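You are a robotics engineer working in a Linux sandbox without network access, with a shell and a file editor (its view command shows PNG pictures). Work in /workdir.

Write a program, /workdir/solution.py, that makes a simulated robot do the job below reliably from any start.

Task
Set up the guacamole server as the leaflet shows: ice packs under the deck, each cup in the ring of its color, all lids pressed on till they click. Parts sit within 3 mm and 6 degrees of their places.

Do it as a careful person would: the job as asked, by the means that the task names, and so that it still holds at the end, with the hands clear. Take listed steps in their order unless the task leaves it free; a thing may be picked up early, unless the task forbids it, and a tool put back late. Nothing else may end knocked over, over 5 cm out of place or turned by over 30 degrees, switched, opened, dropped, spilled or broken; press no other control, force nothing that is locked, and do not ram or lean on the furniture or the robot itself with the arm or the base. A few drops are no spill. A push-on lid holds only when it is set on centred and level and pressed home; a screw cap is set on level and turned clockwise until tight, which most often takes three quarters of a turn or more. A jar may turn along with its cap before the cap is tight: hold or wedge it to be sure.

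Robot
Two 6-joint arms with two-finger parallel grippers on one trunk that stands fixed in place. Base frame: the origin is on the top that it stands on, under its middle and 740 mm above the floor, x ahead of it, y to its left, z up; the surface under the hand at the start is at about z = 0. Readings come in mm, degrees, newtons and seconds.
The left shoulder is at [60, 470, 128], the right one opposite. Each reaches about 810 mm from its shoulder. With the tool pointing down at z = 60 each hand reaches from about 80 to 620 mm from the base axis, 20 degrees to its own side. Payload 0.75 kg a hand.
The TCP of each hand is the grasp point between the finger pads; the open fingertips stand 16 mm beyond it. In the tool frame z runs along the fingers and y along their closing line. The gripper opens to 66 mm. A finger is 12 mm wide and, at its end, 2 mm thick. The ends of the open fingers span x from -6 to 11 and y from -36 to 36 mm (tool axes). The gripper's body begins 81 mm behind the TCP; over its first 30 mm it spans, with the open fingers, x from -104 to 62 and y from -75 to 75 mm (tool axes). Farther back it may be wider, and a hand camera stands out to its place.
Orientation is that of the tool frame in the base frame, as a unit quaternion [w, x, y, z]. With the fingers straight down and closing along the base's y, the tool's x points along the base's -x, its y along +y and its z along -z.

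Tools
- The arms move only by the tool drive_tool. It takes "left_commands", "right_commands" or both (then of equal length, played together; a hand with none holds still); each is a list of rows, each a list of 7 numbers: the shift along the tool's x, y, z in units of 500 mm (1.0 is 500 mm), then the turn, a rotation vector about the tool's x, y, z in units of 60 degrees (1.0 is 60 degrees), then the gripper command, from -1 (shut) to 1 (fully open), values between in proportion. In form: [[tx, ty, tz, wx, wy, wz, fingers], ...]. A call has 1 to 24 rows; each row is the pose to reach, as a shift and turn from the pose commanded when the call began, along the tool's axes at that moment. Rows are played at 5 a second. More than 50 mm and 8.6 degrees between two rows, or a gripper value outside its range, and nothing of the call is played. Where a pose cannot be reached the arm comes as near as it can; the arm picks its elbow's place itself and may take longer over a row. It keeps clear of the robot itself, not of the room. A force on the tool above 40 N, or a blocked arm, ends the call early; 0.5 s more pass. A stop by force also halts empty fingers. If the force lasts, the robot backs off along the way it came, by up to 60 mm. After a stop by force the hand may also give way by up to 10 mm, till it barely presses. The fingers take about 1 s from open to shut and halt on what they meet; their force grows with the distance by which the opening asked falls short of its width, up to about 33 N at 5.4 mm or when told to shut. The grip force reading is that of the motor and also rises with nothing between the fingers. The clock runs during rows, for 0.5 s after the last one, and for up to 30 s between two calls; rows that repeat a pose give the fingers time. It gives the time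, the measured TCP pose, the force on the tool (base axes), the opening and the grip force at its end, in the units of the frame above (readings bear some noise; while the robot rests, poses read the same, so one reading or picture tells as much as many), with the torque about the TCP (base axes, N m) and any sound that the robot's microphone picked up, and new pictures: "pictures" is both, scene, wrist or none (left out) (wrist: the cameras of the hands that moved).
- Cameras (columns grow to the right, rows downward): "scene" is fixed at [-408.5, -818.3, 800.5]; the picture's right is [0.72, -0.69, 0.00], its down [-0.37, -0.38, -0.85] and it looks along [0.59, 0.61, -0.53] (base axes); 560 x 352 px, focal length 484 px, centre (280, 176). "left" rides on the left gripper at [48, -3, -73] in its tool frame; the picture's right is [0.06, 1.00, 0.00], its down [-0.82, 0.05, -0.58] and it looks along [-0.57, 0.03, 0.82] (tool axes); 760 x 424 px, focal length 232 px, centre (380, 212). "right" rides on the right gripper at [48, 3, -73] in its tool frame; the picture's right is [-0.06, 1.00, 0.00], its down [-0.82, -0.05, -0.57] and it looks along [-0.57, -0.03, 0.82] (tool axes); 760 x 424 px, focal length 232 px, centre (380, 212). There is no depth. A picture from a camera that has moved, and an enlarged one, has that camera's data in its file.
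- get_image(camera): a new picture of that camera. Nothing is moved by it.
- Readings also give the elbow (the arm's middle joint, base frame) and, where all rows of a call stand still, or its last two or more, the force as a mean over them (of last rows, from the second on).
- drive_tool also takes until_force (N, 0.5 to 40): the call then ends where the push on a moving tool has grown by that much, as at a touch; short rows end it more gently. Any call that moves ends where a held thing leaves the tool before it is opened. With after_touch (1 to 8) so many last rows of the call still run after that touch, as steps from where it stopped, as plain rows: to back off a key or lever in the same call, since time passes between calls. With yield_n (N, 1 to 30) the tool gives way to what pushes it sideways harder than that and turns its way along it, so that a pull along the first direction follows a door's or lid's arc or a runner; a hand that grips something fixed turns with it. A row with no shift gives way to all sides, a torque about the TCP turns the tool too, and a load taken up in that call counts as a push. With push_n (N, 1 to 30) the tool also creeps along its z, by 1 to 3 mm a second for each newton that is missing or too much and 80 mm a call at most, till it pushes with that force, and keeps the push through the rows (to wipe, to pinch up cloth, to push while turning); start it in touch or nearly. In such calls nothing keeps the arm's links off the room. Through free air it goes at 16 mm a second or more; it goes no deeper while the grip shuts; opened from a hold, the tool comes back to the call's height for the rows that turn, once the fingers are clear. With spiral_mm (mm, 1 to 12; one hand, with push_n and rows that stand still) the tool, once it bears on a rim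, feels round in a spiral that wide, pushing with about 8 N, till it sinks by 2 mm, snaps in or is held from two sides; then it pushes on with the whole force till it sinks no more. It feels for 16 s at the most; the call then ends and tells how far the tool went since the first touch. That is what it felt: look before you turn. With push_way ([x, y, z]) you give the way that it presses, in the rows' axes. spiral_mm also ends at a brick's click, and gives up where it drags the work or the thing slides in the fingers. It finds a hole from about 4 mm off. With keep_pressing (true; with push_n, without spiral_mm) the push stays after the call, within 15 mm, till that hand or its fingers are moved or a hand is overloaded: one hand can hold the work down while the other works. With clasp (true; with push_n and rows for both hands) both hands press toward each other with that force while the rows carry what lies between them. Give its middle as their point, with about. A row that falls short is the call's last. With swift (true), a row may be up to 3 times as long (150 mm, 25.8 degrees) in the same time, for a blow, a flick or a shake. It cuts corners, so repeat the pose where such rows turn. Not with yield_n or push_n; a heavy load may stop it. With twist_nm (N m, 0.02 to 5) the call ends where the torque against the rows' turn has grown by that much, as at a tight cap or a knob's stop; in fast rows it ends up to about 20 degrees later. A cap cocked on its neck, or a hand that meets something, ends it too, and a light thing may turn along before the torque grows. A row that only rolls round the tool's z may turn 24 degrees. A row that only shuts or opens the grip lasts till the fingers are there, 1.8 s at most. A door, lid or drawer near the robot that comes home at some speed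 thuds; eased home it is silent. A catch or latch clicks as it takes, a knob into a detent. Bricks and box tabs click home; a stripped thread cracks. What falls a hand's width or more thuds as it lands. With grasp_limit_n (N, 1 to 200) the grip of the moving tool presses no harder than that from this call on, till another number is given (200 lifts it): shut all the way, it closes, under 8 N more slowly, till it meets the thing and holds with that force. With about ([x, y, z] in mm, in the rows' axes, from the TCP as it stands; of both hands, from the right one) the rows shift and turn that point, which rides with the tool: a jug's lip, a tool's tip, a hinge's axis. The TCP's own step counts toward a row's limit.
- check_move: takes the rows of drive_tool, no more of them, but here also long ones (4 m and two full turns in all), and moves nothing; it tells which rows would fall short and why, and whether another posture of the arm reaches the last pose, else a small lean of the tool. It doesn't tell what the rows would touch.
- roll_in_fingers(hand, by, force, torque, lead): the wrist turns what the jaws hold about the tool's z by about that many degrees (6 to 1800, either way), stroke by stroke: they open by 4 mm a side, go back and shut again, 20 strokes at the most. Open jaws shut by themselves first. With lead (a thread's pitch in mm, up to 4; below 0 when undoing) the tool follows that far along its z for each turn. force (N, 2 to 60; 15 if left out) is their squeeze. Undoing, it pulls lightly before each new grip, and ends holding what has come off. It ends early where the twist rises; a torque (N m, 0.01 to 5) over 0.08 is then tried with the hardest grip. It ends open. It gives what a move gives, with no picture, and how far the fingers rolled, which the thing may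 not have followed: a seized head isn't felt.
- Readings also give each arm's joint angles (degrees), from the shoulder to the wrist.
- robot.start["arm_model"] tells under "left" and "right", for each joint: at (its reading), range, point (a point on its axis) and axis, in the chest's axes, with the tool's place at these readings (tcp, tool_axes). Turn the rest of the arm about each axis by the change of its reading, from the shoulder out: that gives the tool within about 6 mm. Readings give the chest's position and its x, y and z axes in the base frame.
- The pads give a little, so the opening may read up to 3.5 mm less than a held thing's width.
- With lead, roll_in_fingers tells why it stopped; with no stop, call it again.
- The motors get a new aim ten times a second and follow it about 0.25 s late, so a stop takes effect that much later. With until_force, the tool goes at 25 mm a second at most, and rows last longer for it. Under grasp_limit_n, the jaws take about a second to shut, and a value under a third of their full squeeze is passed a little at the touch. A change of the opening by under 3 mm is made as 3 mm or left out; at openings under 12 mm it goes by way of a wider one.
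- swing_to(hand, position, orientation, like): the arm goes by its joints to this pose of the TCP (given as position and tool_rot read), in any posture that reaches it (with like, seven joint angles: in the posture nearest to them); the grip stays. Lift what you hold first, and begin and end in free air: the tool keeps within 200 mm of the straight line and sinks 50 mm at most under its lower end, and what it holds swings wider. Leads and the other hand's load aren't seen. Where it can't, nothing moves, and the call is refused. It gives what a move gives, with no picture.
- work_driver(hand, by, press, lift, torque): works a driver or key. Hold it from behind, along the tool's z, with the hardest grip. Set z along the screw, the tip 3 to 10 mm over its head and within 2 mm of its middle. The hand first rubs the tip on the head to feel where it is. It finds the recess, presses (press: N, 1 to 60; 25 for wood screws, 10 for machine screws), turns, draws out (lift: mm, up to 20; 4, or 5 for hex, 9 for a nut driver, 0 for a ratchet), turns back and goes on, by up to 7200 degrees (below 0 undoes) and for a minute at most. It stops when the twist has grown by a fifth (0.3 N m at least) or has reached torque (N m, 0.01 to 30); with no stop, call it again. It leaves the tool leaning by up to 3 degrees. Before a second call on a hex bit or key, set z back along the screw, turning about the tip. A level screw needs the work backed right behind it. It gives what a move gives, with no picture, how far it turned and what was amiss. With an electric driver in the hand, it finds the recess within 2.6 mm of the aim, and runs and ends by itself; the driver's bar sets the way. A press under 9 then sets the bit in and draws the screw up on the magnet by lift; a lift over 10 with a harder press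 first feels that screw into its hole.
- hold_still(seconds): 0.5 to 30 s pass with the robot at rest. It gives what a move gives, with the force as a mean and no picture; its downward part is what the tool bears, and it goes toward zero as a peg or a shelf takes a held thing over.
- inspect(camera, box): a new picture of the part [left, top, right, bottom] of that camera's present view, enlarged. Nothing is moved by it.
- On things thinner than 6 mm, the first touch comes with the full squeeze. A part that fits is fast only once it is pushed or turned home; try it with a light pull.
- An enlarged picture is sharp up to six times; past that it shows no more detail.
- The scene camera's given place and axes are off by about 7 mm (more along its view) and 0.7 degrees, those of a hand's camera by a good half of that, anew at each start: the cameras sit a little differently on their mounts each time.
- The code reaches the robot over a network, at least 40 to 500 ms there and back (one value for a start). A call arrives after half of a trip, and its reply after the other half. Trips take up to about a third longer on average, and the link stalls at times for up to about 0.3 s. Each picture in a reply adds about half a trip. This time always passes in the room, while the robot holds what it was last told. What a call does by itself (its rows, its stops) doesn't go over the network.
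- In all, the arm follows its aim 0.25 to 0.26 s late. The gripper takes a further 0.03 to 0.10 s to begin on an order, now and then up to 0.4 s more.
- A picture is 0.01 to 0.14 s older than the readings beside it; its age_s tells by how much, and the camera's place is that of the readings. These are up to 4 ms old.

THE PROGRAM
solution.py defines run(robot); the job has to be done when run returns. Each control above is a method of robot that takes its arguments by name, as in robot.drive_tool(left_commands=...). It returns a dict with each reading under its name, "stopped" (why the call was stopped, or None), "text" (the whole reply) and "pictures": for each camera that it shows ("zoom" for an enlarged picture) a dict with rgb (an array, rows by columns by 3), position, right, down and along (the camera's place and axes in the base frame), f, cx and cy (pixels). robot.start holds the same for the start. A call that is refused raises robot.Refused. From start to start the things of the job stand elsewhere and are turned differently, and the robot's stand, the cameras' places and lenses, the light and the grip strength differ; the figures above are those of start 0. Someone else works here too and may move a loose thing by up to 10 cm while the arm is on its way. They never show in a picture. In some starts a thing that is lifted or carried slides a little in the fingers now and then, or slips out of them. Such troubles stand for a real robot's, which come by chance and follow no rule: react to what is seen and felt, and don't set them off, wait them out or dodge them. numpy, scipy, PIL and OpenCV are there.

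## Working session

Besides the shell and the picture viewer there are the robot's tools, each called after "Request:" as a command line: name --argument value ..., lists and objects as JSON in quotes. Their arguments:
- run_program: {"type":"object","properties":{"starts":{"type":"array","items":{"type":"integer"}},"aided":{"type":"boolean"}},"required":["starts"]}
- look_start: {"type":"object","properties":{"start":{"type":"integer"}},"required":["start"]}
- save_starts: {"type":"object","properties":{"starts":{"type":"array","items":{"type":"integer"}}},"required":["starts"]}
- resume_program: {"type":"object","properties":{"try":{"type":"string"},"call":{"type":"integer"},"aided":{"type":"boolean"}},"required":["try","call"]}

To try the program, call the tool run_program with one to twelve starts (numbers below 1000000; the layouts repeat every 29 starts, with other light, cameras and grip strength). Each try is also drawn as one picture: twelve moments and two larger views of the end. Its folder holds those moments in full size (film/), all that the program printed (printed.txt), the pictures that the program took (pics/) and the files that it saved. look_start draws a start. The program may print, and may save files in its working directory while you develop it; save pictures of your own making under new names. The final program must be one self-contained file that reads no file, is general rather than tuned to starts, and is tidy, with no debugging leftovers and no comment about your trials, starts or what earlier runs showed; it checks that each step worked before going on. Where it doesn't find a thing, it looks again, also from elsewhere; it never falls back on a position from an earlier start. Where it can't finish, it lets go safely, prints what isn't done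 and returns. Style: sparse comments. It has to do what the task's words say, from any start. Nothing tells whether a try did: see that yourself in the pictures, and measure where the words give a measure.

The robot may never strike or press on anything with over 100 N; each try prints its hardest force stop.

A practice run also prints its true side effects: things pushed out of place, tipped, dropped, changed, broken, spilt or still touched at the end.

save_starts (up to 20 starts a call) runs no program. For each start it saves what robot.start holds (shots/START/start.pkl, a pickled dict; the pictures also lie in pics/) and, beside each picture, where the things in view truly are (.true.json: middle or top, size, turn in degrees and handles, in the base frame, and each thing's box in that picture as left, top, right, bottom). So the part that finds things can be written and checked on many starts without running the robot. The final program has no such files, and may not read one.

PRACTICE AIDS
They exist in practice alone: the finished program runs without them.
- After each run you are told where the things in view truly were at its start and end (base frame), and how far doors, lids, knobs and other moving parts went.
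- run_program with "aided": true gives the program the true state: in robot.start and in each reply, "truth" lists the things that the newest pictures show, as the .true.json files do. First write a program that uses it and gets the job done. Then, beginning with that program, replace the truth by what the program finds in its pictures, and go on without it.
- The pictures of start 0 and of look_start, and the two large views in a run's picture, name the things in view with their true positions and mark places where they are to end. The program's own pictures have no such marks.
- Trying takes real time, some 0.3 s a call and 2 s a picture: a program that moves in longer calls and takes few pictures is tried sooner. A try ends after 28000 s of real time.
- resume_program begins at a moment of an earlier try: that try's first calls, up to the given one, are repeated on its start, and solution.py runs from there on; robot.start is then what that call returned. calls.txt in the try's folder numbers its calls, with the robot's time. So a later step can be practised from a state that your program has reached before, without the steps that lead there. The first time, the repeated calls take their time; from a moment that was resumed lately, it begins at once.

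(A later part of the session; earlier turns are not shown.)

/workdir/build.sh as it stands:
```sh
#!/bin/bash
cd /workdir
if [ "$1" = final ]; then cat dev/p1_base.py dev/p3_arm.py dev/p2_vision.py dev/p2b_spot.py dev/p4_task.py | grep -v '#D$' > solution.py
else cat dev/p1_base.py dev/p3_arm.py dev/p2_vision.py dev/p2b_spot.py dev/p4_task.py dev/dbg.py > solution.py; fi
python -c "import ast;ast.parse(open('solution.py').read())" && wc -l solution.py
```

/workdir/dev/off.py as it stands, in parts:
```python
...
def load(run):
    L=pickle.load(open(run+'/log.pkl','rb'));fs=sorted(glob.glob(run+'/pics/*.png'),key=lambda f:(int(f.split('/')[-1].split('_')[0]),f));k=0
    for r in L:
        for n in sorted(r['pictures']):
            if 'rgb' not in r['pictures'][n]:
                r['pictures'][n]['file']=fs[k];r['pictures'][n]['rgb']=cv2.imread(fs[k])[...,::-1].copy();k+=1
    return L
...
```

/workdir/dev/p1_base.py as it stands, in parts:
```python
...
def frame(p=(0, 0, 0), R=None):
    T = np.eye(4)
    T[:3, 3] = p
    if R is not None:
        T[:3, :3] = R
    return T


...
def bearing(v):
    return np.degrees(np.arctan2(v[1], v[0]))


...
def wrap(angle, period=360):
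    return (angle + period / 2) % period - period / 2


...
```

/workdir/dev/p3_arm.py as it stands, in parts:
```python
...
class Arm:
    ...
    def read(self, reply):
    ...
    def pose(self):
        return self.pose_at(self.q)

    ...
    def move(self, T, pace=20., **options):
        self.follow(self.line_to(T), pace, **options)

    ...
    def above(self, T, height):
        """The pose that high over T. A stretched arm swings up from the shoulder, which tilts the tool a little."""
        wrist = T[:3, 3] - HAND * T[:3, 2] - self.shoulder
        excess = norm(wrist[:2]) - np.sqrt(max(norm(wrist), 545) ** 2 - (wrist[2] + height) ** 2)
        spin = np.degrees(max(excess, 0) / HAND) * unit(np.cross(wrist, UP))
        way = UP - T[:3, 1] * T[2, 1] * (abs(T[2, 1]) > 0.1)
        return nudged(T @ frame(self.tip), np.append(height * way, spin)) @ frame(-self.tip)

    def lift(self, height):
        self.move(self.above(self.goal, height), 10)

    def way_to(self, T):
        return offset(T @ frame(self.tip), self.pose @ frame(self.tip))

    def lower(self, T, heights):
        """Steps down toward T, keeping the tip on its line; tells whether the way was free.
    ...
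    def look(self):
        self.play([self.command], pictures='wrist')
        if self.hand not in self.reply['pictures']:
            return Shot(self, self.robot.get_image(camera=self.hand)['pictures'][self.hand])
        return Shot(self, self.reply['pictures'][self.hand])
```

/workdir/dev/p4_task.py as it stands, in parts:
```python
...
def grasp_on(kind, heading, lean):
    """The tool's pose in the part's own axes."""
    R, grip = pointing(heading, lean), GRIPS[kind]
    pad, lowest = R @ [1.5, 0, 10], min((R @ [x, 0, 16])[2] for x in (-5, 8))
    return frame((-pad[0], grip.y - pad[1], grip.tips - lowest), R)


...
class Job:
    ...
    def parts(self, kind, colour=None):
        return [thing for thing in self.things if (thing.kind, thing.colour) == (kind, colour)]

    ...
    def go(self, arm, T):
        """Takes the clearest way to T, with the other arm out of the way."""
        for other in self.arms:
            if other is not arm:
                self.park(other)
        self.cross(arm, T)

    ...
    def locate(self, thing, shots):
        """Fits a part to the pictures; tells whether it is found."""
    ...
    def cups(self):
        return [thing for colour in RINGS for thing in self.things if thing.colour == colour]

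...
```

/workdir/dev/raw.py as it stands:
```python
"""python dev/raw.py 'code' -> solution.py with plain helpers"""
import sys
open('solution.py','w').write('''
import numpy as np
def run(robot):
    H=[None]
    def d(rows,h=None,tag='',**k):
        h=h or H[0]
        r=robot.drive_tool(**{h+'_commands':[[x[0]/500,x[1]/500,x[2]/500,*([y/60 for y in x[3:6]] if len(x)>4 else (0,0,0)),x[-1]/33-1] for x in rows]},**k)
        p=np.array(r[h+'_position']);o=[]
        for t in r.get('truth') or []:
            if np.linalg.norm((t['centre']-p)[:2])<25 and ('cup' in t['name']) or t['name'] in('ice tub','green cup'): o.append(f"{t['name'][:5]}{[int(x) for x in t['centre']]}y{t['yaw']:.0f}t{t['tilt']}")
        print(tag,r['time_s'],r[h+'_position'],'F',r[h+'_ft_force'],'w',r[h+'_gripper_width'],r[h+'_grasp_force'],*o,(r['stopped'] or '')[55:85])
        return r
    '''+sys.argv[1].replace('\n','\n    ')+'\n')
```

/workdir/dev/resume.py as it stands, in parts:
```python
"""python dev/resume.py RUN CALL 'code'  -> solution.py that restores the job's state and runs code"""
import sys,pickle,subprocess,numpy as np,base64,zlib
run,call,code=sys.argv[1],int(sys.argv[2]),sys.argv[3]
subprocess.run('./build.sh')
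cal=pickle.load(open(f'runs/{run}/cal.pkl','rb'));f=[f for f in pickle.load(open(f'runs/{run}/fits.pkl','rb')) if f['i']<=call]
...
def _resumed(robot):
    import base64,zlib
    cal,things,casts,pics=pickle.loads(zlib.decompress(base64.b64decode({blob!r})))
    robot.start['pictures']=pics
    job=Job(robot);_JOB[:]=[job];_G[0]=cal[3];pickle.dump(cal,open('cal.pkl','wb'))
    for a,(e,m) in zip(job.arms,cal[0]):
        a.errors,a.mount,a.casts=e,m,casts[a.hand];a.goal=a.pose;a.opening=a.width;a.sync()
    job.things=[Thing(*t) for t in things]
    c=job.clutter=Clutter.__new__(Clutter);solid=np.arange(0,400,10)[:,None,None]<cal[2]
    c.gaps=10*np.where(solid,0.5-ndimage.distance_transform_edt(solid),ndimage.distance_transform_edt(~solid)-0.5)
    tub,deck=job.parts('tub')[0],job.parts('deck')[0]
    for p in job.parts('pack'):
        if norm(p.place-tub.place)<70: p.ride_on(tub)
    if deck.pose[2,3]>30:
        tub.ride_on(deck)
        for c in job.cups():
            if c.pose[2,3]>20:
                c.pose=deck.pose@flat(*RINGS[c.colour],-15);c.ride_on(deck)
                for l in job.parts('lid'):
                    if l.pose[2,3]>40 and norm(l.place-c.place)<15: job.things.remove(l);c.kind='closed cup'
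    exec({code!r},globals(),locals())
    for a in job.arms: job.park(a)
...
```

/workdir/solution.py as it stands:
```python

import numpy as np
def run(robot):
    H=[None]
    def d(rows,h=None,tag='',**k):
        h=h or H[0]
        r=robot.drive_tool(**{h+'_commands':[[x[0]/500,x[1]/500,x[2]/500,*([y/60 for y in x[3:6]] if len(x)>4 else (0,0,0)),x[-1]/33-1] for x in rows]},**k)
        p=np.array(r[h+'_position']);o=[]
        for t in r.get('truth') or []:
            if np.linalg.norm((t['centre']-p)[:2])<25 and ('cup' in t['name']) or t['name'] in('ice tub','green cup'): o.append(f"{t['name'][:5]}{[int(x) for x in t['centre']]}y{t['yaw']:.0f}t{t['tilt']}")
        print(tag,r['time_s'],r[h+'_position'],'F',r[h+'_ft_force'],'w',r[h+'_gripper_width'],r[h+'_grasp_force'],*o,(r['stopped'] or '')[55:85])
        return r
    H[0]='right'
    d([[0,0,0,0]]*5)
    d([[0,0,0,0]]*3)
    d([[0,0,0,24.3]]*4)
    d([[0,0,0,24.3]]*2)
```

Request:
resume_program --try "025_start35" --call 315 --aided true

```text
start 35: the program ran to its end; ended at 666 s after 4 calls; force stops 1, the hardest at 248 N; side effects: server green on the floor; picture: runs/031_start35/film.png
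truly, at the start (base frame, mm): ice tub middle [307.0, -20.0, 25.0], turned -90.0 degrees; ice pack middle [511.0, 305.0, 10.0], turned -62.0 degrees; ice pack middle [443.0, 139.0, 10.0], turned 2.0 degrees; cup deck middle [168.0, 268.0, 18.0], turned -127.0 degrees; green cup middle [149.0, 56.0, 23.0], turned 17.0 degrees; red cup middle [342.0, -391.0, 23.0], turned -175.0 degrees; purple cup middle [154.0, -252.0, 23.0], turned -69.0 degrees; yellow cup middle [51.0, -182.0, 23.0], turned 145.0 degrees; white cup middle [300.0, -280.0, 23.0], turned -150.0 degrees; cup lid middle [467.0, -105.0, 11.0], turned -111.0 degrees; cup lid middle [136.0, -57.0, 11.0], turned 96.0 degrees; cup lid middle [175.0, -366.0, 11.0], turned -118.0 degrees; cup lid middle [430.0, -411.0, 11.0], turned -170.0 degrees; cup lid middle [450.0, -272.0, 11.0], turned -53.0 degrees; tall glass middle [427.0, -498.0, 45.0], turned -90.0 degrees; guacamole server leaflet middle [633.0, -20.0, 133.0], turned -90.0 degrees
truly, at the end (base frame, mm): ice tub middle [416.0, -71.0, 25.0], turned -29.0 degrees; ice pack middle [367.0, -43.0, 16.0], turned -28.0 degrees; ice pack middle [481.0, -121.0, 22.0], turned -27.0 degrees; cup deck middle [413.0, -67.0, 64.0], turned -29.0 degrees; red cup middle [378.0, -11.0, 59.0], turned 32.0 degrees; purple cup middle [99.0, -213.0, 23.0], turned 101.0 degrees; yellow cup middle [462.0, -130.0, 65.0], turned -75.0 degrees; white cup middle [172.0, 25.0, 27.0], turned -128.0 degrees; cup lid middle [353.0, -8.0, 87.0], turned 71.0 degrees; cup lid middle [131.0, -61.0, 11.0], turned 98.0 degrees; cup lid middle [175.0, -366.0, 11.0], turned -118.0 degrees; cup lid middle [430.0, -411.0, 11.0], turned -170.0 degrees; cup lid middle [450.0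, -272.0, 11.0], turned -53.0 degrees; guacamole server leaflet middle [654.0, -35.0, 133.0], turned -90.0 degrees; clamp knob middle [152.0, 700.0, 10.0], turned -90.0 degrees; lever rod middle [377.0, 726.0, 7.0], turned 90.0 degrees
 661.9 [359.6, 43.4, 92.8] F [0.5, 0.9, 3.7] w 14.3 26.7 ice t[307, -19, 25]y-90t0 green[353, -19, 51]y3t0 red c[355, 54, 51]y-10t0 cup l[355, 55, 78]y-82t0 
 663.4 [359.6, 43.4, 92.7] F [0.7, 1.7, 3.1] w 14.3 27.3 ice t[307, -19, 25]y-90t0 green[353, -19, 51]y3t0 red c[355, 55, 51]y-10t0 cup l[355, 55, 78]y-82t0 
 664.7 [381.5, 62.0, 158.8] F [-0.5, 1.4, -6.5] w 27.6 0.1 ice t[438, -148, 25]y1t0 green[233, -757, 452]y-178t117 ssed its limit at 248 N (the r
 666.0 [400.8, 55.3, 201.1] F [-2.5, -4.2, -5.7] w 24.4 0.0 ice t[416, -71, 25]y-29t0 green[-535, -1296, -634]y-111t78
```

```bash
cd /workdir; python dev/raw.py "H[0]='right'
d([[0,0,0,0]]*5)
d([[0,0,0,0]]*3)
for n in (18,12,8,5,3,2,1):
    r=d([[0,0,0,0]]*3,grasp_limit_n=n,tag=n)
    if r['stopped']: break
d([[0,0,0,24.3]]*4)
d([[0,0,0,24.3]]*2)"
```

```text
(no output)
```

Request:
resume_program --try "025_start35" --call 315 --aided true

```text
start 35: the program ran to its end; ended at 678 s after 11 calls; force stops 0; side effects: server green lid is still touched; picture: runs/032_start35/film.png
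truly, at the start (base frame, mm): ice tub middle [307.0, -20.0, 25.0], turned -90.0 degrees; ice pack middle [511.0, 305.0, 10.0], turned -62.0 degrees; ice pack middle [443.0, 139.0, 10.0], turned 2.0 degrees; cup deck middle [168.0, 268.0, 18.0], turned -127.0 degrees; green cup middle [149.0, 56.0, 23.0], turned 17.0 degrees; red cup middle [342.0, -391.0, 23.0], turned -175.0 degrees; purple cup middle [154.0, -252.0, 23.0], turned -69.0 degrees; yellow cup middle [51.0, -182.0, 23.0], turned 145.0 degrees; white cup middle [300.0, -280.0, 23.0], turned -150.0 degrees; cup lid middle [467.0, -105.0, 11.0], turned -111.0 degrees; cup lid middle [136.0, -57.0, 11.0], turned 96.0 degrees; cup lid middle [175.0, -366.0, 11.0], turned -118.0 degrees; cup lid middle [430.0, -411.0, 11.0], turned -170.0 degrees; cup lid middle [450.0, -272.0, 11.0], turned -53.0 degrees; tall glass middle [427.0, -498.0, 45.0], turned -90.0 degrees; guacamole server leaflet middle [633.0, -20.0, 133.0], turned -90.0 degrees
truly, at the end (base frame, mm): ice tub middle [307.0, -19.0, 25.0], turned -90.0 degrees; cup deck middle [308.0, -18.0, 61.0], turned -90.0 degrees; green cup middle [353.0, -19.0, 51.0], turned 3.0 degrees; red cup middle [354.0, 54.0, 51.0], turned -10.0 degrees; purple cup middle [352.0, -91.0, 51.0], turned -84.0 degrees; yellow cup middle [275.0, 55.0, 51.0], turned 115.0 degrees; white cup middle [274.0, -90.0, 51.0], turned -136.0 degrees; cup lid middle [354.0, 54.0, 78.0], turned -81.0 degrees; cup lid middle [136.0, -57.0, 11.0], turned 96.0 degrees; cup lid middle [175.0, -366.0, 11.0], turned -118.0 degrees; cup lid middle [450.0, -272.0, 11.0], turned -53.0 degrees; guacamole server leaflet middle [633.0, -20.0, 133.0], turned -90.0 degrees; lever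 rod middle [377.0, 726.0, 7.0], turned 90.0 degrees; squeezer head middle [270.0, 844.0, 41.0], turned -90.0 degrees
 661.9 [359.6, 43.4, 92.8] F [0.5, 0.9, 3.7] w 14.3 26.7 ice t[307, -19, 25]y-90t0 green[353, -19, 51]y3t0 red c[355, 54, 51]y-10t0 cup l[355, 55, 78]y-82t0 
 663.4 [359.6, 43.4, 92.7] F [0.7, 1.7, 3.1] w 14.3 27.3 ice t[307, -19, 25]y-90t0 green[353, -19, 51]y3t0 red c[355, 55, 51]y-10t0 cup l[355, 55, 78]y-82t0 
18 664.9 [359.4, 43.4, 92.8] F [-7.6, -13.7, -2.3] w 14.6 16.7 ice t[307, -19, 25]y-90t0 green[353, -19, 51]y3t0 red c[355, 54, 51]y-10t0 cup l[355, 54, 78]y-81t0 
12 666.3 [358.7, 43.7, 92.8] F [-4.4, -5.6, 1.4] w 14.6 11.7 ice t[307, -19, 25]y-90t0 green[353, -19, 51]y3t0 red c[354, 55, 51]y-10t0 cup l[354, 55, 78]y-81t0 
8 667.8 [359.4, 44.1, 92.9] F [3.2, 4.7, 6.0] w 14.8 8.4 ice t[307, -19, 25]y-90t0 green[353, -19, 51]y3t0 red c[354, 55, 51]y-10t0 cup l[354, 55, 78]y-81t0 
5 669.4 [359.4, 44.1, 92.9] F [-6.6, -9.6, -2.1] w 14.8 5.5 ice t[307, -19, 25]y-90t0 green[353, -19, 51]y3t0 red c[354, 55, 51]y-10t0 cup l[354, 55, 78]y-81t0 
3 670.9 [359.4, 44.0, 92.9] F [-5.6, -9.9, -2.7] w 15.1 3.0 ice t[307, -19, 25]y-90t0 green[353, -19, 51]y3t0 red c[354, 55, 51]y-10t0 cup l[354, 55, 78]y-81t0 
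2 672.4 [359.4, 44.0, 92.9] F [-6.1, -9.8, -1.4] w 15.1 3.8 ice t[307, -19, 25]y-90t0 green[353, -19, 51]y3t0 red c[354, 55, 51]y-10t0 cup l[354, 55, 78]y-81t0 
1 673.8 [359.2, 43.7, 93.0] F [-7.2, -12.8, -1.9] w 15.1 2.9 ice t[307, -19, 25]y-90t0 green[353, -19, 51]y3t0 red c[354, 55, 51]y-10t0 cup l[354, 55, 78]y-81t0 
 676.1 [359.2, 43.7, 93.1] F [2.2, 4.9, 2.2] w 24.2 0.0 ice t[307, -19, 25]y-90t0 green[353, -19, 51]y3t0 red c[354, 54, 51]y-10t0 cup l[354, 54, 78]y-81t0 
 677.4 [359.1, 43.7, 93.0] F [2.0, 3.2, 1.6] w 24.2 0.0 ice t[307, -19, 25]y-90t0 green[353, -19, 51]y3t0 red c[354, 54, 51]y-10t0 cup l[354, 54, 78]y-81t0
```

```bash
cd /workdir; python dev/raw.py "H[0]='right'
d([[0,0,0,0]]*4,grasp_limit_n=3)
d([[0,0,0,24.3]]*4)
for k in range(8):
    robot.drive_tool(right_commands=[[0]*6+[-1]]*5,grasp_limit_n=200)
    if d([[0,0,0,24.3]]*4)['stopped']: break"
```

```text
(no output)
```

Request:
resume_program --try "025_start35" --call 315 --aided true

```text
start 35: the program ran to its end; ended at 699 s after 18 calls; force stops 0; side effects: none; picture: runs/033_start35/film.png
truly, at the start (base frame, mm): ice tub middle [307.0, -20.0, 25.0], turned -90.0 degrees; ice pack middle [511.0, 305.0, 10.0], turned -62.0 degrees; ice pack middle [443.0, 139.0, 10.0], turned 2.0 degrees; cup deck middle [168.0, 268.0, 18.0], turned -127.0 degrees; green cup middle [149.0, 56.0, 23.0], turned 17.0 degrees; red cup middle [342.0, -391.0, 23.0], turned -175.0 degrees; purple cup middle [154.0, -252.0, 23.0], turned -69.0 degrees; yellow cup middle [51.0, -182.0, 23.0], turned 145.0 degrees; white cup middle [300.0, -280.0, 23.0], turned -150.0 degrees; cup lid middle [467.0, -105.0, 11.0], turned -111.0 degrees; cup lid middle [136.0, -57.0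, 11.0], turned 96.0 degrees; cup lid middle [175.0, -366.0, 11.0], turned -118.0 degrees; cup lid middle [430.0, -411.0, 11.0], turned -170.0 degrees; cup lid middle [450.0, -272.0, 11.0], turned -53.0 degrees; tall glass middle [427.0, -498.0, 45.0], turned -90.0 degrees; guacamole server leaflet middle [633.0, -20.0, 133.0], turned -90.0 degrees
truly, at the end (base frame, mm): ice tub middle [305.0, -39.0, 25.0], turned -93.0 degrees; cup deck middle [305.0, -40.0, 61.0], turned -92.0 degrees; green cup middle [351.0, -42.0, 51.0], turned -11.0 degrees; red cup middle [354.0, 30.0, 51.0], turned 7.0 degrees; purple cup middle [349.0, -114.0, 51.0], turned -126.0 degrees; yellow cup middle [275.0, 33.0, 51.0], turned -175.0 degrees; white cup middle [269.0, -111.0, 51.0], turned 153.0 degrees; cup lid middle [354.0, 30.0, 78.0], turned -63.0 degrees; cup lid middle [136.0, -57.0, 11.0], turned 96.0 degrees; cup lid middle [175.0, -366.0, 11.0], turned -118.0 degrees; cup lid middle [450.0, -272.0, 11.0], turned -53.0 degrees; guacamole server leaflet middle [633.0, -20.0, 133.0], turned -90.0 degrees; lever rod middle [377.0, 726.0, 7.0], turned 90.0 degrees; squeezer head middle [270.0, 844.0, 41.0], turned -90.0 degrees
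 661.8 [359.4, 43.6, 92.7] F [-3.1, -4.6, 1.2] w 15.1 4.2 ice t[307, -19, 25]y-90t0 green[353, -19, 51]y3t0 red c[354, 55, 51]y-10t0 cup l[354, 55, 78]y-81t0 
 664.1 [359.5, 44.8, 92.9] F [4.1, 8.0, 2.2] w 24.2 0.1 ice t[307, -19, 25]y-90t0 green[353, -19, 51]y3t0 red c[355, 54, 51]y-10t0 cup l[355, 54, 78]y-81t0 
 668.5 [359.1, 43.7, 92.8] F [-5.3, -8.0, -2.2] w 24.4 0.1 ice t[307, -19, 25]y-90t0 green[353, -19, 51]y3t0 red c[354, 54, 51]y-10t0 cup l[354, 54, 78]y-81t0 
 672.5 [360.0, 44.1, 92.6] F [6.4, 9.6, 3.4] w 24.4 0.1 ice t[307, -19, 25]y-90t0 green[353, -19, 51]y3t0 red c[354, 54, 51]y-9t0 cup l[354, 54, 78]y-81t0 
 676.9 [359.9, 42.4, 92.8] F [2.6, 4.1, 1.2] w 24.4 0.1 ice t[307, -19, 25]y-90t0 green[353, -19, 51]y3t0 red c[354, 53, 51]y-10t0 cup l[354, 53, 78]y-81t0 
 680.9 [359.5, 43.6, 92.8] F [4.1, 8.7, 2.1] w 24.4 0.2 ice t[307, -19, 25]y-90t0 green[353, -19, 51]y3t0 red c[354, 53, 51]y-10t0 cup l[354, 53, 78]y-81t0 
 685.9 [357.5, 44.6, 96.5] F [0.7, 0.3, -0.9] w 24.2 0.0 ice t[298, -27, 25]y-93t0 green[344, -29, 54]y-20t5 red c[348, 42, 51]y-14t0 cup l[348, 42, 78]y-85t0 
 690.0 [357.9, 44.8, 97.8] F [4.9, 7.6, 2.1] w 23.9 0.0 ice t[305, -39, 25]y-93t0 green[351, -42, 51]y-11t0 red c[354, 30, 51]y7t0 cup l[354, 30, 78]y-63t0 
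 694.2 [356.5, 44.1, 97.5] F [-5.3, -8.8, -2.5] w 23.9 0.1 ice t[305, -39, 25]y-93t0 green[351, -42, 51]y-11t0 red c[354, 30, 51]y7t0 cup l[354, 30, 78]y-63t0 
 698.6 [357.6, 44.4, 97.6] F [0.8, 1.9, 1.1] w 23.9 0.0 ice t[305, -39, 25]y-93t0 green[351, -42, 51]y-11t0 red c[354, 30, 51]y7t0 cup l[354, 30, 78]y-63t0
```

```bash
cd /workdir; cat tmp/j2.py; python - <<'E'
import pickle,numpy as np
from scipy.spatial.transform import Rotation as Ro
for run,i in (('025_start35',315),('029_start36',443),('021_start22',321),('020_start4',383),('020_start0',268)):
    L=pickle.load(open(f'runs/{run}/log.pkl','rb'))
    r=L[i]; k=r['call'][1]
    h=[a[:-9] for a in k if a.endswith('commands')][0]
    p=np.array(r[h+'_position']);w,*v=r[h+'_tool_rot'];R=Ro.from_quat([*v,w]).as_matrix()
    T=r['truth']
    n=lambda f:min([t for t in T if f(t['name'])],key=lambda t:np.linalg.norm((t['centre']-p)[:2]))
    lid,cup,deck=n(lambda s:s=='cup lid'),n(lambda s:s.endswith('cup')),n(lambda s:s=='cup deck')
    hy=np.degrees(np.arctan2(R[1,1],R[0,1]))
    print(run,cup['name'],'lid',lid['yaw'],'cup',cup['yaw'],'deck',deck['yaw'],'closing',round(hy),'| lid-cup',lid['yaw']-cup['yaw'],'cup-deck',cup['yaw']-deck['yaw'],'hand-lid',round(hy-lid['yaw']),'lean',round(np.degrees(np.arccos(-R[2,2]))),lid['centre'],cup['centre'],deck['centre'],r[h+'_joint angles'])
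print(lid)
E
```

```text
import pickle,numpy as np,glob,sys
for run in sorted(sum([glob.glob(f'runs/{a}*') for a in sys.argv[1:]],[])):
    L=pickle.load(open(run+'/log.pkl','rb'));last={}
    print(run)
    for i,r in enumerate(L):
        tr=r['truth'] or [];out=[]
        if 'left_position' not in r: continue
        for t in tr:
            if t['name'].endswith(' cup') or t['name'] in('cup deck','ice tub'):
                n=t['name'];o=last.get(n);last[n]=t
                far=min(np.linalg.norm(np.subtract(r[h+'_position'],t['centre'])[:2]) for h in('left','right'))>35
                if o and n.endswith(' cup') and o['centre'][2]==51 and far and abs((t['yaw']-o['yaw']+180)%360-180)>2.5: out.append((n,o['yaw'],t['yaw']))
                if o and n=='ice tub' and np.linalg.norm(np.subtract(o['centre'],t['centre']))>1.9: out.append((n,list(np.subtract(t['centre'],o['centre']))))
        if out:
            h=[x[:-9] for x in r['call'][1] if x.endswith('commands')];h=h[0] if h else 'left'
            print('  ',i,str(out).replace('np.float64',''),h,r[h+'_position'][2],r[h+'_ft_force'],r[h+'_gripper_width'])
025_start35 red cup lid -81.0 cup -10.0 deck -90.0 closing 150 | lid-cup -71.0 cup-deck 80.0 hand-lid 231 lean 17 [355.0, 54.0, 78.0] [355.0, 54.0, 51.0] [307.0, -18.0, 61.0] [60.0, 39.9, 0.0, 56.9, -1.0, 66.2, 0.0]
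029_start36 white cup lid 17.0 cup -71.0 deck -90.0 closing 151 | lid-cup 88.0 cup-deck 19.0 hand-lid 134 lean 3 [267.0, -88.0, 78.0] [267.0, -88.0, 52.0] [300.0, -15.0, 61.0] [60.1, 19.6, 0.0, 89.3, 0.6, 74.1, -1.1]
021_start22 purple cup lid -36.0 cup 40.0 deck 169.0 closing 169 | lid-cup -76.0 cup-deck -129.0 hand-lid 205 lean 9 [112.0, 107.0, 78.0] [112.0, 107.0, 51.0] [191.0, 139.0, 61.0] [82.9, 41.4, 0.0, 52.7, 3.9, 77.5, 3.2]
020_start4 green cup lid -9.0 cup 71.0 deck -90.0 closing 152 | lid-cup -80.0 cup-deck 161.0 hand-lid 161 lean 9 [354.0, 30.0, 78.0] [354.0, 30.0, 51.0] [307.0, 31.0, 61.0] [59.6, 43.2, 0.0, 50.2, -0.8, 77.3, -2.7]
020_start0 yellow cup lid -24.0 cup -67.0 deck -170.0 closing 41 | lid-cup 43.0 cup-deck 103.0 hand-lid 65 lean 2 [279.0, 150.0, 91.0] [279.0, 149.0, 51.0] [213.0, 104.0, 61.0] [55.4, 9.1, 0.0, 102.4, 1.1, 67.0, 5.8]
{'name': 'cup lid', 'centre': [279.0, 150.0, 91.0], 'size': [64.0, 64.0, 21.0], 'yaw': -24.0, 'tilt': 1, 'foot_top_z': [79.0, 102.0]}
```

```bash
cd /workdir; python dev/raw.py "H[0]='right'
d([[0,0,0,0]]*4,grasp_limit_n=3)
d([[0,0,0,24.3]]*4)
d([[-1,0,-4,24.3]]*3)
for k in range(8):
    if d(([[0,0,0,0]]*3+[[0,0,0,24.3]]*1)*4,grasp_limit_n=200)['stopped']: break"
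```

```text
(no output)
```

Request:
resume_program --try "025_start35" --call 315 --aided true

```text
start 35: the program ran to its end; ended at 721 s after 11 calls; force stops 0; side effects: none; picture: runs/034_start35/film.png
truly, at the start (base frame, mm): ice tub middle [307.0, -20.0, 25.0], turned -90.0 degrees; ice pack middle [511.0, 305.0, 10.0], turned -62.0 degrees; ice pack middle [443.0, 139.0, 10.0], turned 2.0 degrees; cup deck middle [168.0, 268.0, 18.0], turned -127.0 degrees; green cup middle [149.0, 56.0, 23.0], turned 17.0 degrees; red cup middle [342.0, -391.0, 23.0], turned -175.0 degrees; purple cup middle [154.0, -252.0, 23.0], turned -69.0 degrees; yellow cup middle [51.0, -182.0, 23.0], turned 145.0 degrees; white cup middle [300.0, -280.0, 23.0], turned -150.0 degrees; cup lid middle [467.0, -105.0, 11.0], turned -111.0 degrees; cup lid middle [136.0, -57.0, 11.0], turned 96.0 degrees; cup lid middle [175.0, -366.0, 11.0], turned -118.0 degrees; cup lid middle [430.0, -411.0, 11.0], turned -170.0 degrees; cup lid middle [450.0, -272.0, 11.0], turned -53.0 degrees; tall glass middle [427.0, -498.0, 45.0], turned -90.0 degrees; guacamole server leaflet middle [633.0, -20.0, 133.0], turned -90.0 degrees
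truly, at the end (base frame, mm): ice tub middle [297.0, -38.0, 25.0], turned -90.0 degrees; cup deck middle [297.0, -38.0, 61.0], turned -90.0 degrees; green cup middle [343.0, -39.0, 51.0], turned -34.0 degrees; red cup middle [344.0, 33.0, 51.0], turned 35.0 degrees; purple cup middle [342.0, -111.0, 51.0], turned 33.0 degrees; yellow cup middle [264.0, 34.0, 51.0], turned 141.0 degrees; white cup middle [264.0, -110.0, 51.0], turned -30.0 degrees; cup lid middle [344.0, 33.0, 78.0], turned -36.0 degrees; cup lid middle [136.0, -57.0, 11.0], turned 96.0 degrees; cup lid middle [175.0, -366.0, 11.0], turned -118.0 degrees; cup lid middle [450.0, -272.0, 11.0], turned -53.0 degrees; guacamole server leaflet middle [633.0, -20.0, 133.0], turned -90.0 degrees; lever rod middle [377.0, 726.0, 7.0], turned 90.0 degrees; squeezer head middle [270.0, 844.0, 41.0], turned -90.0 degrees
 661.7 [359.4, 43.6, 92.7] F [-3.1, -4.6, 1.2] w 15.1 4.2 ice t[307, -19, 25]y-90t0 green[353, -19, 51]y3t0 red c[354, 55, 51]y-10t0 cup l[354, 55, 78]y-81t0 
 664.1 [359.5, 44.8, 92.9] F [4.1, 8.1, 2.2] w 24.2 0.1 ice t[307, -19, 25]y-90t0 green[353, -19, 51]y3t0 red c[355, 54, 51]y-10t0 cup l[355, 54, 78]y-81t0 
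 665.6 [359.1, 43.8, 92.7] F [-4.0, -9.0, -2.2] w 23.9 0.2 ice t[307, -19, 25]y-90t0 green[353, -19, 51]y3t0 red c[355, 54, 51]y-10t0 cup l[355, 54, 78]y-81t0 
 671.5 [357.4, 45.2, 94.8] F [-2.4, -3.0, 0.3] w 24.4 0.0 ice t[305, -25, 25]y-89t0 green[350, -23, 52]y56t1 red c[349, 49, 51]y-14t0 cup l[349, 49, 78]y-85t0 
 678.5 [358.2, 45.9, 97.7] F [-0.8, -0.7, 1.6] w 23.9 0.0 ice t[303, -26, 25]y-89t0 green[349, -26, 51]y-56t0 red c[347, 46, 51]y-16t0 cup l[347, 46, 78]y-87t0 
 685.8 [359.4, 44.7, 96.6] F [0.2, 0.5, 1.6] w 23.9 0.2 ice t[298, -29, 25]y-90t0 green[344, -29, 51]y-78t0 red c[343, 43, 51]y33t0 cup l[343, 43, 78]y-38t0 
 692.5 [359.3, 44.6, 95.8] F [-1.2, -1.8, -0.1] w 23.9 0.1 ice t[298, -29, 25]y-90t0 green[344, -29, 51]y-78t0 red c[343, 43, 51]y33t0 cup l[343, 43, 78]y-38t0 
 699.8 [357.7, 44.3, 95.5] F [-6.6, -11.5, -2.1] w 23.9 0.0 ice t[297, -38, 25]y-90t0 green[343, -39, 51]y-34t0 red c[344, 33, 51]y35t0 cup l[344, 33, 78]y-36t0 
 706.3 [357.7, 45.4, 95.5] F [2.4, 5.9, 1.8] w 23.9 0.0 ice t[297, -38, 25]y-90t0 green[343, -39, 51]y-34t0 red c[344, 33, 51]y35t0 cup l[344, 33, 78]y-36t0 
 713.6 [358.5, 44.8, 94.7] F [3.9, 8.5, 2.3] w 23.9 0.0 ice t[297, -38, 25]y-90t0 green[343, -39, 51]y-34t0 red c[344, 33, 51]y35t0 cup l[344, 33, 78]y-36t0 
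 720.5 [358.4, 44.8, 94.1] F [-0.8, -2.3, -0.5] w 23.9 0.1 ice t[297, -38, 25]y-90t0 green[343, -39, 51]y-34t0 red c[344, 33, 51]y35t0 cup l[344, 33, 78]y-36t0
```

```bash
cd /workdir; ls -d runs/02[6-9]* ; ls -t tmp | head; ls runs/028*/ | head -20; tail -50 runs/028*/solution.py 2>/dev/null | grep -v base64 | cut -c1-2500 | tail -6; grep -v "route\|miss\|TRUE" runs/028*/log.txt | head -12 | cut -c1-200
```

```text
runs/026_start35
runs/027_start35
runs/028_start35
runs/029_start14
runs/029_start16
runs/029_start19
runs/029_start20
runs/029_start35
runs/029_start36
e.py
t12.py
p2_old.py
a.png
exp1.py
t11.py
t4.py
t10.py
j2.py
j.py
calls.txt
film
film.png
printed.txt
solution.py
def run(robot):
    from scipy.spatial.transform import Rotation as R
    w,x,y,z=robot.start['right_tool_rot'];up=R.from_quat([x,y,z,w]).as_matrix()[2]
    show(robot.drive_tool(right_commands=[[*(up*k/500).tolist(), 0, 0, 0, -1] for k in (2,4)]))
    show(robot.drive_tool(right_commands=[[0, 0, 0, 0, 0, 0, 24.3 / 33 - 1]] * 4))
    show(robot.drive_tool(right_commands=[[*(up*k/500).tolist(), 0, 0, 0, 24.3 / 33 - 1] for k in (2,4)]))grep: runs/028*/log.txt: No such file or directory
```

```bash
cd /workdir; cat tmp/exp1.py; cat tmp/t12.py; ls -d runs/02[2-4]*; sed -n 1,75p dev/p2_vision.py
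```

```text
def experiment(job, robot):
    rng = np.random.default_rng(1); deck = job.parts('deck')[0]; seen = {}
    def check(tag, cup):
        bad = []
        for t in robot.calls[-1]['truth'] or []:
            if t['name'].endswith(' cup'):
                o = seen.get(t['name']); seen[t['name']] = t
                if o and not t['name'].startswith(cup.colour) and (abs(wrap(o['yaw'] - t['yaw'])) > 3 or t['tilt'] > 3): bad.append((t['name'], wrap(o['yaw'] - t['yaw']), t['tilt']))
        if bad: log('EVENT', tag, cup.colour, bad)
        return any(b[2] > 10 for b in bad)
    for block in range(15):
        cup = job.cups()[block % 5]
        for c in job.cups() if any(t['tilt'] > 10 for t in seen.values()) else [cup]: job.secure(c)
        seen.clear()
        (arm, *_), (_, grasp) = min(job.holds(cup, [cup.pose]).items(), key=lambda kv: kv[1][0])
        arm.opening = 26
        for k in range(27):
            v = 'ABC'[k % 3]
            try:
                if k % 9 == 0:
                    job.go(arm, arm.above(cup.pose @ grasp, 50)); job.locate(deck, [arm.look()]); arm.lower(cup.pose @ grasp, (30, 16, 9))
                T = frame((*rng.uniform(-1, 1, 2), 4.5 if v == 'C' else -0.7)) @ cup.pose @ grasp
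                arm.move(T, 4); check(v + ' down', cup)
                arm.grip(0, 3); check(v + ' grip', cup)
                arm.press([5, 12, 18, 18, 8, 3, 0]); check(v + ' press', cup)
                if v == 'B': arm.move(arm.above(T, 4), 4); check(v + ' raise', cup)
                log('trial', v, offset(arm.pose, T)[:3], arm.force)
                arm.grip(25, 3); out = check(v + ' open', cup)
                arm.move(arm.above(T, 9), 5)
                if out: break
            except Trouble as e:
                log('EVENT stop', v, str(e)[-140:-80]); check(v + ' stop', cup); job.recover(); break
experiment(job, robot)
exec(open('dev/off.py').read())
rows=[]
for r in sorted(glob.glob('runs/02[015]*')):
    last=None
    for f,s,th,things,t in cases(r,['locate','in hand'],['cup']):
        if f['tag']=='locate':
            old=th.pose;th.pose=f['before'];sh=fit(th,[s],(10,10,2,.2,.2,5),things)
            last=(th.colour,sh,offset(th.pose,old)[:3]@s.tool[:3,:3]) if sh>.3 else None
        elif last:
            th.pose=f['before'];sh=fit(th,[s],GRIPS['cup'].play,pivot=s.tool@frame(PADS),reaches=(18, 13, 9, 6, 4, 3, 2, 2))
            d=offset(th.pose@frame(36*UP),f['before']@frame(36*UP))[:3]@s.tool[:3,:3];rows.append((last[1],last[2][2],d[2],last[2][0],d[0]))
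            if last[0]=='white' or last[1]<.75: print(f['run'],last[0],round(last[1],2),last[2].round(1),'in hand',round(sh,2),d.round(1),'err',(apply(th.pose,23*UP)-t['mid']).round(1),round(tilt_of(th.pose),1),t['tilt'])
            last=None
a=np.array(rows);print(a.mean(0),a.std(0),np.corrcoef(a[:,1],a[:,2])[0,1],(a[:,1]-a[:,2]).std())
runs/022_start0
runs/023_start0
runs/024_start22
# ---------------------------------------------------------------- pictures

FINGER_HULLS = [np.array([(8.5, 0, 16), (8.5, 2.5, 16), (-2, 0, 16), (-28, 7, -57), (19, 24, -33), (19, 6, -38)]),
                np.array([(25, 7, -44), (25, 25, -42), (25.5, 29, -47), (22, 30, -56), (15, 34, -69), (-28, 7, -57),
                          (-20, 7, -72)])]
# hue, its tolerance, least and greatest saturation
HUES = {'red': (1, 9, .35, 1), 'brown': (18, 7, .22, 1), 'yellow': (44, 7, .42, 1), 'green': (100, 35, .22, 1),
        'blue': (212, 8, .35, 1), 'purple': (298, 38, .12, 1), 'cream': (48, 15, .05, .26)}


def camera_pose(picture):
    U, _, V = np.linalg.svd(np.column_stack([picture['right'], picture['down'], picture['along']]))
    return frame(picture['position'], U @ V)


def sample(image, pixels, how=cv2.INTER_LINEAR):
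    return cv2.remap(image, np.clip(pixels, -9, 9999).astype(np.float32), None, how)


def blur(image, sigma):
    return cv2.GaussianBlur(image.astype(np.float32), (0, 0), sigma)


class Shot:
    """A picture of a hand camera, with the posture it was taken in."""

    def __init__(self, arm, picture):
        self.arm, self.q, self.width = arm, arm.q, arm.width
        self.f, self.centre = picture['f'], np.array([picture['cx'], picture['cy']]) - 0.5
        self.image = blur(np.asarray(picture['rgb']), 0.7)
        self.update()
        shades = self.image[self.free > 0][::5]
        light = np.median(shades[shades.min(1) >= np.percentile(shades.min(1), 60)], axis=0)
        arm.casts.append(light / light.mean())
        self.white = np.median(arm.casts[:9], axis=0) * light.mean()

    def colours(self):
        hue, saturation, value = cv2.split(cv2.cvtColor((self.image / self.white).astype(np.float32), cv2.COLOR_RGB2HSV))
        masks = {name: (abs(wrap(hue - middle)) < spread) & (saturation > least) & (saturation <= most)
                 for name, (middle, spread, least, most) in HUES.items()}
        masks['cream'] &= value > 0.5
        masks.update(grey=(saturation < 0.06) & (value > 0.6), white=(saturation < 0.1) & (value > 0.8),
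                     dark=(saturation < 0.2) & (value < 0.68))
        masks['edge'] = np.hypot(*np.gradient(np.log(blur(self.image.mean(2), 1.2) + 10))) > 0.013
        masks['plain'] = masks['grey'] & ~masks['edge']
        shaped = np.uint8((saturation < 0.26) & (value > 0.45) & ~masks['plain'])
        masks['pale'] = (blur(shaped, 4) > 0.45) & (saturation < 0.26) & (value > 0.35)
        return masks

    def update(self):
        self.pose = self.arm.camera_at(self.q)
        fingers = np.zeros(self.image.shape[:2], np.uint8)
        for side, hull in itertools.product((-1, 1), FINGER_HULLS):
            corners = self.project((hull + [0, self.width / 2, 0]) * [1, side, 1], self.arm.mount)
            cv2.fillConvexPoly(fingers, cv2.convexHull(np.clip(corners, -9000, 9000).astype(np.int32)), 1)
        self.free = cv2.erode(1 - fingers, np.ones((7, 7)), borderValue=0)

    def project(self, points, pose=None):
        pose = self.pose if pose is None else pose
        seen = (points - pose[:3, 3]) @ pose[:3, :3]
        return seen[..., :2] / np.maximum(seen[..., 2:], 1) * self.f + self.centre

    def shows(self, points):
        return sample(self.free, self.project(points)[None], cv2.INTER_NEAREST)[0] > 0

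    def across(self, edges):
        """Pixels of the edge points, and unit steps across the edges toward their inside."""
        points, along, inward = edges[:, 0], edges[:, 1], edges[:, 2]
        pixels = self.project(points)
        normals = unit(self.project(points + 0.2 * along) - pixels)[:, ::-1] * [-1, 1]
        sides = ((self.project(points + 0.2 * inward) - pixels) * normals).sum(1)
        return pixels, normals * np.where(sides < 0, -1, 1)[:, None]

    def misses(self, edges, reach, least=8):
```

```bash
cd /workdir; python - <<'E'
s=open('dev/resume.py').read()
if 'pre=' not in s:
    s=s.replace("subprocess.run('./build.sh')","pre=sys.argv[4] if len(sys.argv)>4 else 'pass'\nsubprocess.run('./build.sh')")
    s=s.replace("    robot.start['pictures']=pics\n","    exec({pre!r},globals(),locals());robot.start=dict(robot.calls[-1])\n    robot.start['pictures']=pics\n")
    open('dev/resume.py','w').write(s)
E
cat > tmp/exp2.py <<'E'
def experiment(job, robot, variants, repeats):
    rng = np.random.default_rng(1); deck = job.parts('deck')[0]; seen = {}; res = {}
    def check():
        bad = []
        for t in robot.calls[-1]['truth'] or []:
            if t['name'].endswith(' cup'):
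                o = seen.get(t['name']); seen[t['name']] = t
                if o and not t['name'].startswith('red') and (abs(wrap(o['yaw'] - t['yaw'])) > 3 or t['tilt'] > 3): bad.append(int(wrap(o['yaw'] - t['yaw'])))
        return bad
    cup = [c for c in job.cups() if c.colour == 'red'][0]
    try:
      for k in range(repeats):
        for v in variants:
            hand, lean, dz, limit = v
            arm = job.arms[hand]; arm.opening = 26
            target = lambda: frame(cup.pose[:3, 3] + [0, 0, dz - 3]) @ grasp_on('closed cup', bearing(cup.pose[:3, 3] - arm.shoulder), lean)
            job.go(arm, arm.above(target(), 45)); job.locate(deck, [arm.look()]); T = target()
            arm.lower(T, (22, 8)); arm.move(T, 3); check(); z = -arm.way_to(T)[2] + dz; f = arm.force[2]
            r = robot.drive_tool(**{arm.hand + '_commands': ([[0] * 6 + [-1]] * 3 + [[0] * 6 + [24.3 / 33 - 1]]) * 4}, grasp_limit_n=limit); arm.read(r)
            bad = check(); res.setdefault(v, []).append(f'{z:.1f}/{f:.0f}' + (str(bad) if bad else ''))
            if r['stopped']:
                print(v, r['stopped'][50:85]); arm.command, arm.goal, arm.aimed, arm.synced = arm.read_pose, arm.pose, arm.q, False
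            arm.lift(25)
            if any(t['tilt'] > 10 for t in seen.values()): return
    finally:
        for v in res: print(v, *res[v])
E
python dev/resume.py 025_start35 315 "$(cat tmp/exp2.py)
experiment(job, robot, [(1,17,5.5,200),(1,17,3,200),(0,0,-1,200),(0,17,-1,200),(1,17,-1,10),(1,17,-1,200)], 5)" "
robot.drive_tool(right_commands=[[0]*6+[-1]]*4,grasp_limit_n=3)
robot.drive_tool(right_commands=[[0]*6+[-.26]]*4)
robot.drive_tool(right_commands=[[-.003*k,0,-.01*k,0,0,0,-.26] for k in range(1,8)])"
```

```text
1514 solution.py
```

Request:
resume_program --try "025_start35" --call 315 --aided true

```text
start 35: the program ran to its end; ended at 731 s after 29 calls; force stops 0; side effects: none; picture: runs/035_start35/film.png
truly, at the start (base frame, mm): ice tub middle [307.0, -20.0, 25.0], turned -90.0 degrees; ice pack middle [511.0, 305.0, 10.0], turned -62.0 degrees; ice pack middle [443.0, 139.0, 10.0], turned 2.0 degrees; cup deck middle [168.0, 268.0, 18.0], turned -127.0 degrees; green cup middle [149.0, 56.0, 23.0], turned 17.0 degrees; red cup middle [342.0, -391.0, 23.0], turned -175.0 degrees; purple cup middle [154.0, -252.0, 23.0], turned -69.0 degrees; yellow cup middle [51.0, -182.0, 23.0], turned 145.0 degrees; white cup middle [300.0, -280.0, 23.0], turned -150.0 degrees; cup lid middle [467.0, -105.0, 11.0], turned -111.0 degrees; cup lid middle [136.0, -57.0, 11.0], turned 96.0 degrees; cup lid middle [175.0, -366.0, 11.0], turned -118.0 degrees; cup lid middle [430.0, -411.0, 11.0], turned -170.0 degrees; cup lid middle [450.0, -272.0, 11.0], turned -53.0 degrees; tall glass middle [427.0, -498.0, 45.0], turned -90.0 degrees; guacamole server leaflet middle [633.0, -20.0, 133.0], turned -90.0 degrees
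truly, at the end (base frame, mm): ice tub middle [314.0, -27.0, 25.0], turned -88.0 degrees; cup deck middle [315.0, -27.0, 61.0], turned -88.0 degrees; green cup middle [362.0, -25.0, 51.0], turned -34.0 degrees; red cup middle [358.0, 47.0, 51.0], turned -29.0 degrees; purple cup middle [363.0, -98.0, 51.0], turned 96.0 degrees; yellow cup middle [279.0, 43.0, 51.0], turned -145.0 degrees; white cup middle [285.0, -100.0, 51.0], turned -126.0 degrees; cup lid middle [358.0, 47.0, 78.0], turned -100.0 degrees; cup lid middle [136.0, -57.0, 11.0], turned 96.0 degrees; cup lid middle [175.0, -366.0, 11.0], turned -118.0 degrees; cup lid middle [430.0, -411.0, 11.0], turned -170.0 degrees; cup lid middle [450.0, -272.0, 11.0], turned -53.0 degrees; pit collar middle [254.0, -493.0, 12.0], turned -90.0 degrees; tall glass middle [342.0, -580.0, 45.0], turned -90.0 degrees; pit collar middle [342.0, -493.0, 12.0], turned -90.0 degrees; tall glass middle [427.0, -498.0, 45.0], turned -90.0 degrees
(1, 17, 5.5, 200) 5.5/-1
(1, 17, 3, 200) 4.0/-2
(0, 0, -1, 200) 2.6/10[32, 149, -101, -81]
```

```bash
cd /workdir; sed -i 's/            arm.lift(25)/            arm.lift(25); check()/' tmp/exp2.py; cat > tmp/pre.py <<'E'
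robot.drive_tool(right_commands=[[0]*6+[-1]]*4,grasp_limit_n=3)
robot.drive_tool(right_commands=[[0]*6+[-.26]]*4)
robot.drive_tool(right_commands=[[-.003*k,0,-.01*k,0,0,0,-.26] for k in range(1,8)])
E
python dev/resume.py 025_start35 315 "$(cat tmp/exp2.py)
experiment(job, robot, [(1,17,5,200),(0,0,6,200),(0,0,4.5,200),(0,0,1.5,10),(1,17,0,10),(0,0,1.5,200),(1,17,0,200)], 5)" "$(cat tmp/pre.py)"
```

```text
1514 solution.py
```

Request:
resume_program --try "025_start35" --call 315 --aided true

```text
start 35: the program ran to its end; ended at 689 s after 15 calls; force stops 1, the hardest at 105 N; side effects: server yellow on the floor; picture: runs/036_start35/film.png
truly, at the start (base frame, mm): ice tub middle [307.0, -20.0, 25.0], turned -90.0 degrees; ice pack middle [511.0, 305.0, 10.0], turned -62.0 degrees; ice pack middle [443.0, 139.0, 10.0], turned 2.0 degrees; cup deck middle [168.0, 268.0, 18.0], turned -127.0 degrees; green cup middle [149.0, 56.0, 23.0], turned 17.0 degrees; red cup middle [342.0, -391.0, 23.0], turned -175.0 degrees; purple cup middle [154.0, -252.0, 23.0], turned -69.0 degrees; yellow cup middle [51.0, -182.0, 23.0], turned 145.0 degrees; white cup middle [300.0, -280.0, 23.0], turned -150.0 degrees; cup lid middle [467.0, -105.0, 11.0], turned -111.0 degrees; cup lid middle [136.0, -57.0, 11.0], turned 96.0 degrees; cup lid middle [175.0, -366.0, 11.0], turned -118.0 degrees; cup lid middle [430.0, -411.0, 11.0], turned -170.0 degrees; cup lid middle [450.0, -272.0, 11.0], turned -53.0 degrees; tall glass middle [427.0, -498.0, 45.0], turned -90.0 degrees; guacamole server leaflet middle [633.0, -20.0, 133.0], turned -90.0 degrees
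truly, at the end (base frame, mm): ice tub middle [293.0, -5.0, 25.0], turned -96.0 degrees; ice pack middle [299.0, 59.0, 20.0], turned -97.0 degrees; cup deck middle [293.0, -5.0, 61.0], turned -95.0 degrees; green cup middle [339.0, -10.0, 68.0], turned 51.0 degrees; red cup middle [345.0, 63.0, 54.0], turned -16.0 degrees; purple cup middle [332.0, -82.0, 68.0], turned -139.0 degrees; yellow cup middle [-335.0, 576.0, -713.0], turned 129.0 degrees; white cup middle [253.0, -73.0, 52.0], turned -131.0 degrees; cup lid middle [345.0, 60.0, 81.0], turned -86.0 degrees; cup lid middle [136.0, -57.0, 11.0], turned 96.0 degrees; cup lid middle [175.0, -366.0, 11.0], turned -118.0 degrees; cup lid middle [430.0, -411.0, 11.0], turned -170.0 degrees; cup lid middle [450.0, -272.0, 11.0], turned -53.0 degrees; pit collar middle [254.0, -493.0, 12.0], turned -90.0 degrees; tall glass middle [342.0, -580.0, 45.0], turned -90.0 degrees; pit collar middle [342.0, -493.0, 12.0], turned -90.0 degrees
(1, 17, 5, 200) ol passed its limit at 105 N (the r
(1, 17, 5, 200) 4.1/-3[-48, 55, -17, -5]
```

```bash
cd /workdir; cat > tmp/cyc.py <<'E'
seen={}
def q(rows,tag,**k):
    r=robot.drive_tool(right_commands=[[x[0]/500,x[1]/500,x[2]/500,0,0,0,x[-1]/33-1] for x in rows],**k);bad=[]
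    for t in r['truth']:
        if t['name'].endswith(' cup'):
            o=seen.get(t['name']);seen[t['name']]=t
            if o and not t['name'].startswith('red') and (abs((o['yaw']-t['yaw']+180)%360-180)>2 or t['tilt']>3): bad.append(o['yaw']-t['yaw'])
    if bad: print('EVENT',tag,bad,r['right_position'],r['right_gripper_width'],(r['stopped'] or '')[55:85]);raise StopIteration
    return r
C,O=[0,0,0,0],[0,0,0,24.3]
E
python dev/raw.py "$(cat tmp/cyc.py)
try:
    for k in range(30):
        q([C]*3,('ease',k),grasp_limit_n=3)
        q([O]*2,('open',k))
        q([C]*2,('close',k))
        r=q([C]*2,('firm',k),grasp_limit_n=200)
    print('none',r['right_position'],r['right_gripper_width'],r['right_grasp_force'])
except StopIteration: pass"
```

```text
(no output)
```

Request:
resume_program --try "025_start35" --call 315 --aided true

```text
start 35: the program ran to its end; ended at 685 s after 14 calls; force stops 0; side effects: none; picture: runs/037_start35/film.png
truly, at the start (base frame, mm): ice tub middle [307.0, -20.0, 25.0], turned -90.0 degrees; ice pack middle [511.0, 305.0, 10.0], turned -62.0 degrees; ice pack middle [443.0, 139.0, 10.0], turned 2.0 degrees; cup deck middle [168.0, 268.0, 18.0], turned -127.0 degrees; green cup middle [149.0, 56.0, 23.0], turned 17.0 degrees; red cup middle [342.0, -391.0, 23.0], turned -175.0 degrees; purple cup middle [154.0, -252.0, 23.0], turned -69.0 degrees; yellow cup middle [51.0, -182.0, 23.0], turned 145.0 degrees; white cup middle [300.0, -280.0, 23.0], turned -150.0 degrees; cup lid middle [467.0, -105.0, 11.0], turned -111.0 degrees; cup lid middle [136.0, -57.0, 11.0], turned 96.0 degrees; cup lid middle [175.0, -366.0, 11.0], turned -118.0 degrees; cup lid middle [430.0, -411.0, 11.0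], turned -170.0 degrees; cup lid middle [450.0, -272.0, 11.0], turned -53.0 degrees; tall glass middle [427.0, -498.0, 45.0], turned -90.0 degrees; guacamole server leaflet middle [633.0, -20.0, 133.0], turned -90.0 degrees
truly, at the end (base frame, mm): ice tub middle [307.0, -26.0, 25.0], turned -90.0 degrees; cup deck middle [307.0, -26.0, 61.0], turned -90.0 degrees; green cup middle [354.0, -26.0, 51.0], turned 139.0 degrees; red cup middle [354.0, 46.0, 51.0], turned -16.0 degrees; purple cup middle [354.0, -97.0, 52.0], turned -6.0 degrees; yellow cup middle [273.0, 45.0, 51.0], turned 122.0 degrees; white cup middle [273.0, -99.0, 54.0], turned -104.0 degrees; cup lid middle [354.0, 46.0, 78.0], turned -87.0 degrees; cup lid middle [136.0, -57.0, 11.0], turned 96.0 degrees; cup lid middle [175.0, -366.0, 11.0], turned -118.0 degrees; cup lid middle [450.0, -272.0, 11.0], turned -53.0 degrees; guacamole server leaflet middle [633.0, -20.0, 133.0], turned -90.0 degrees; lever rod middle [377.0, 726.0, 7.0], turned 90.0 degrees; squeezer head middle [270.0, 844.0, 41.0], turned -90.0 degrees
EVENT ('open', 3) [-148.0, -92.0, -25.0, -11.0] [360.7, 44.0, 94.2] 24.2
```

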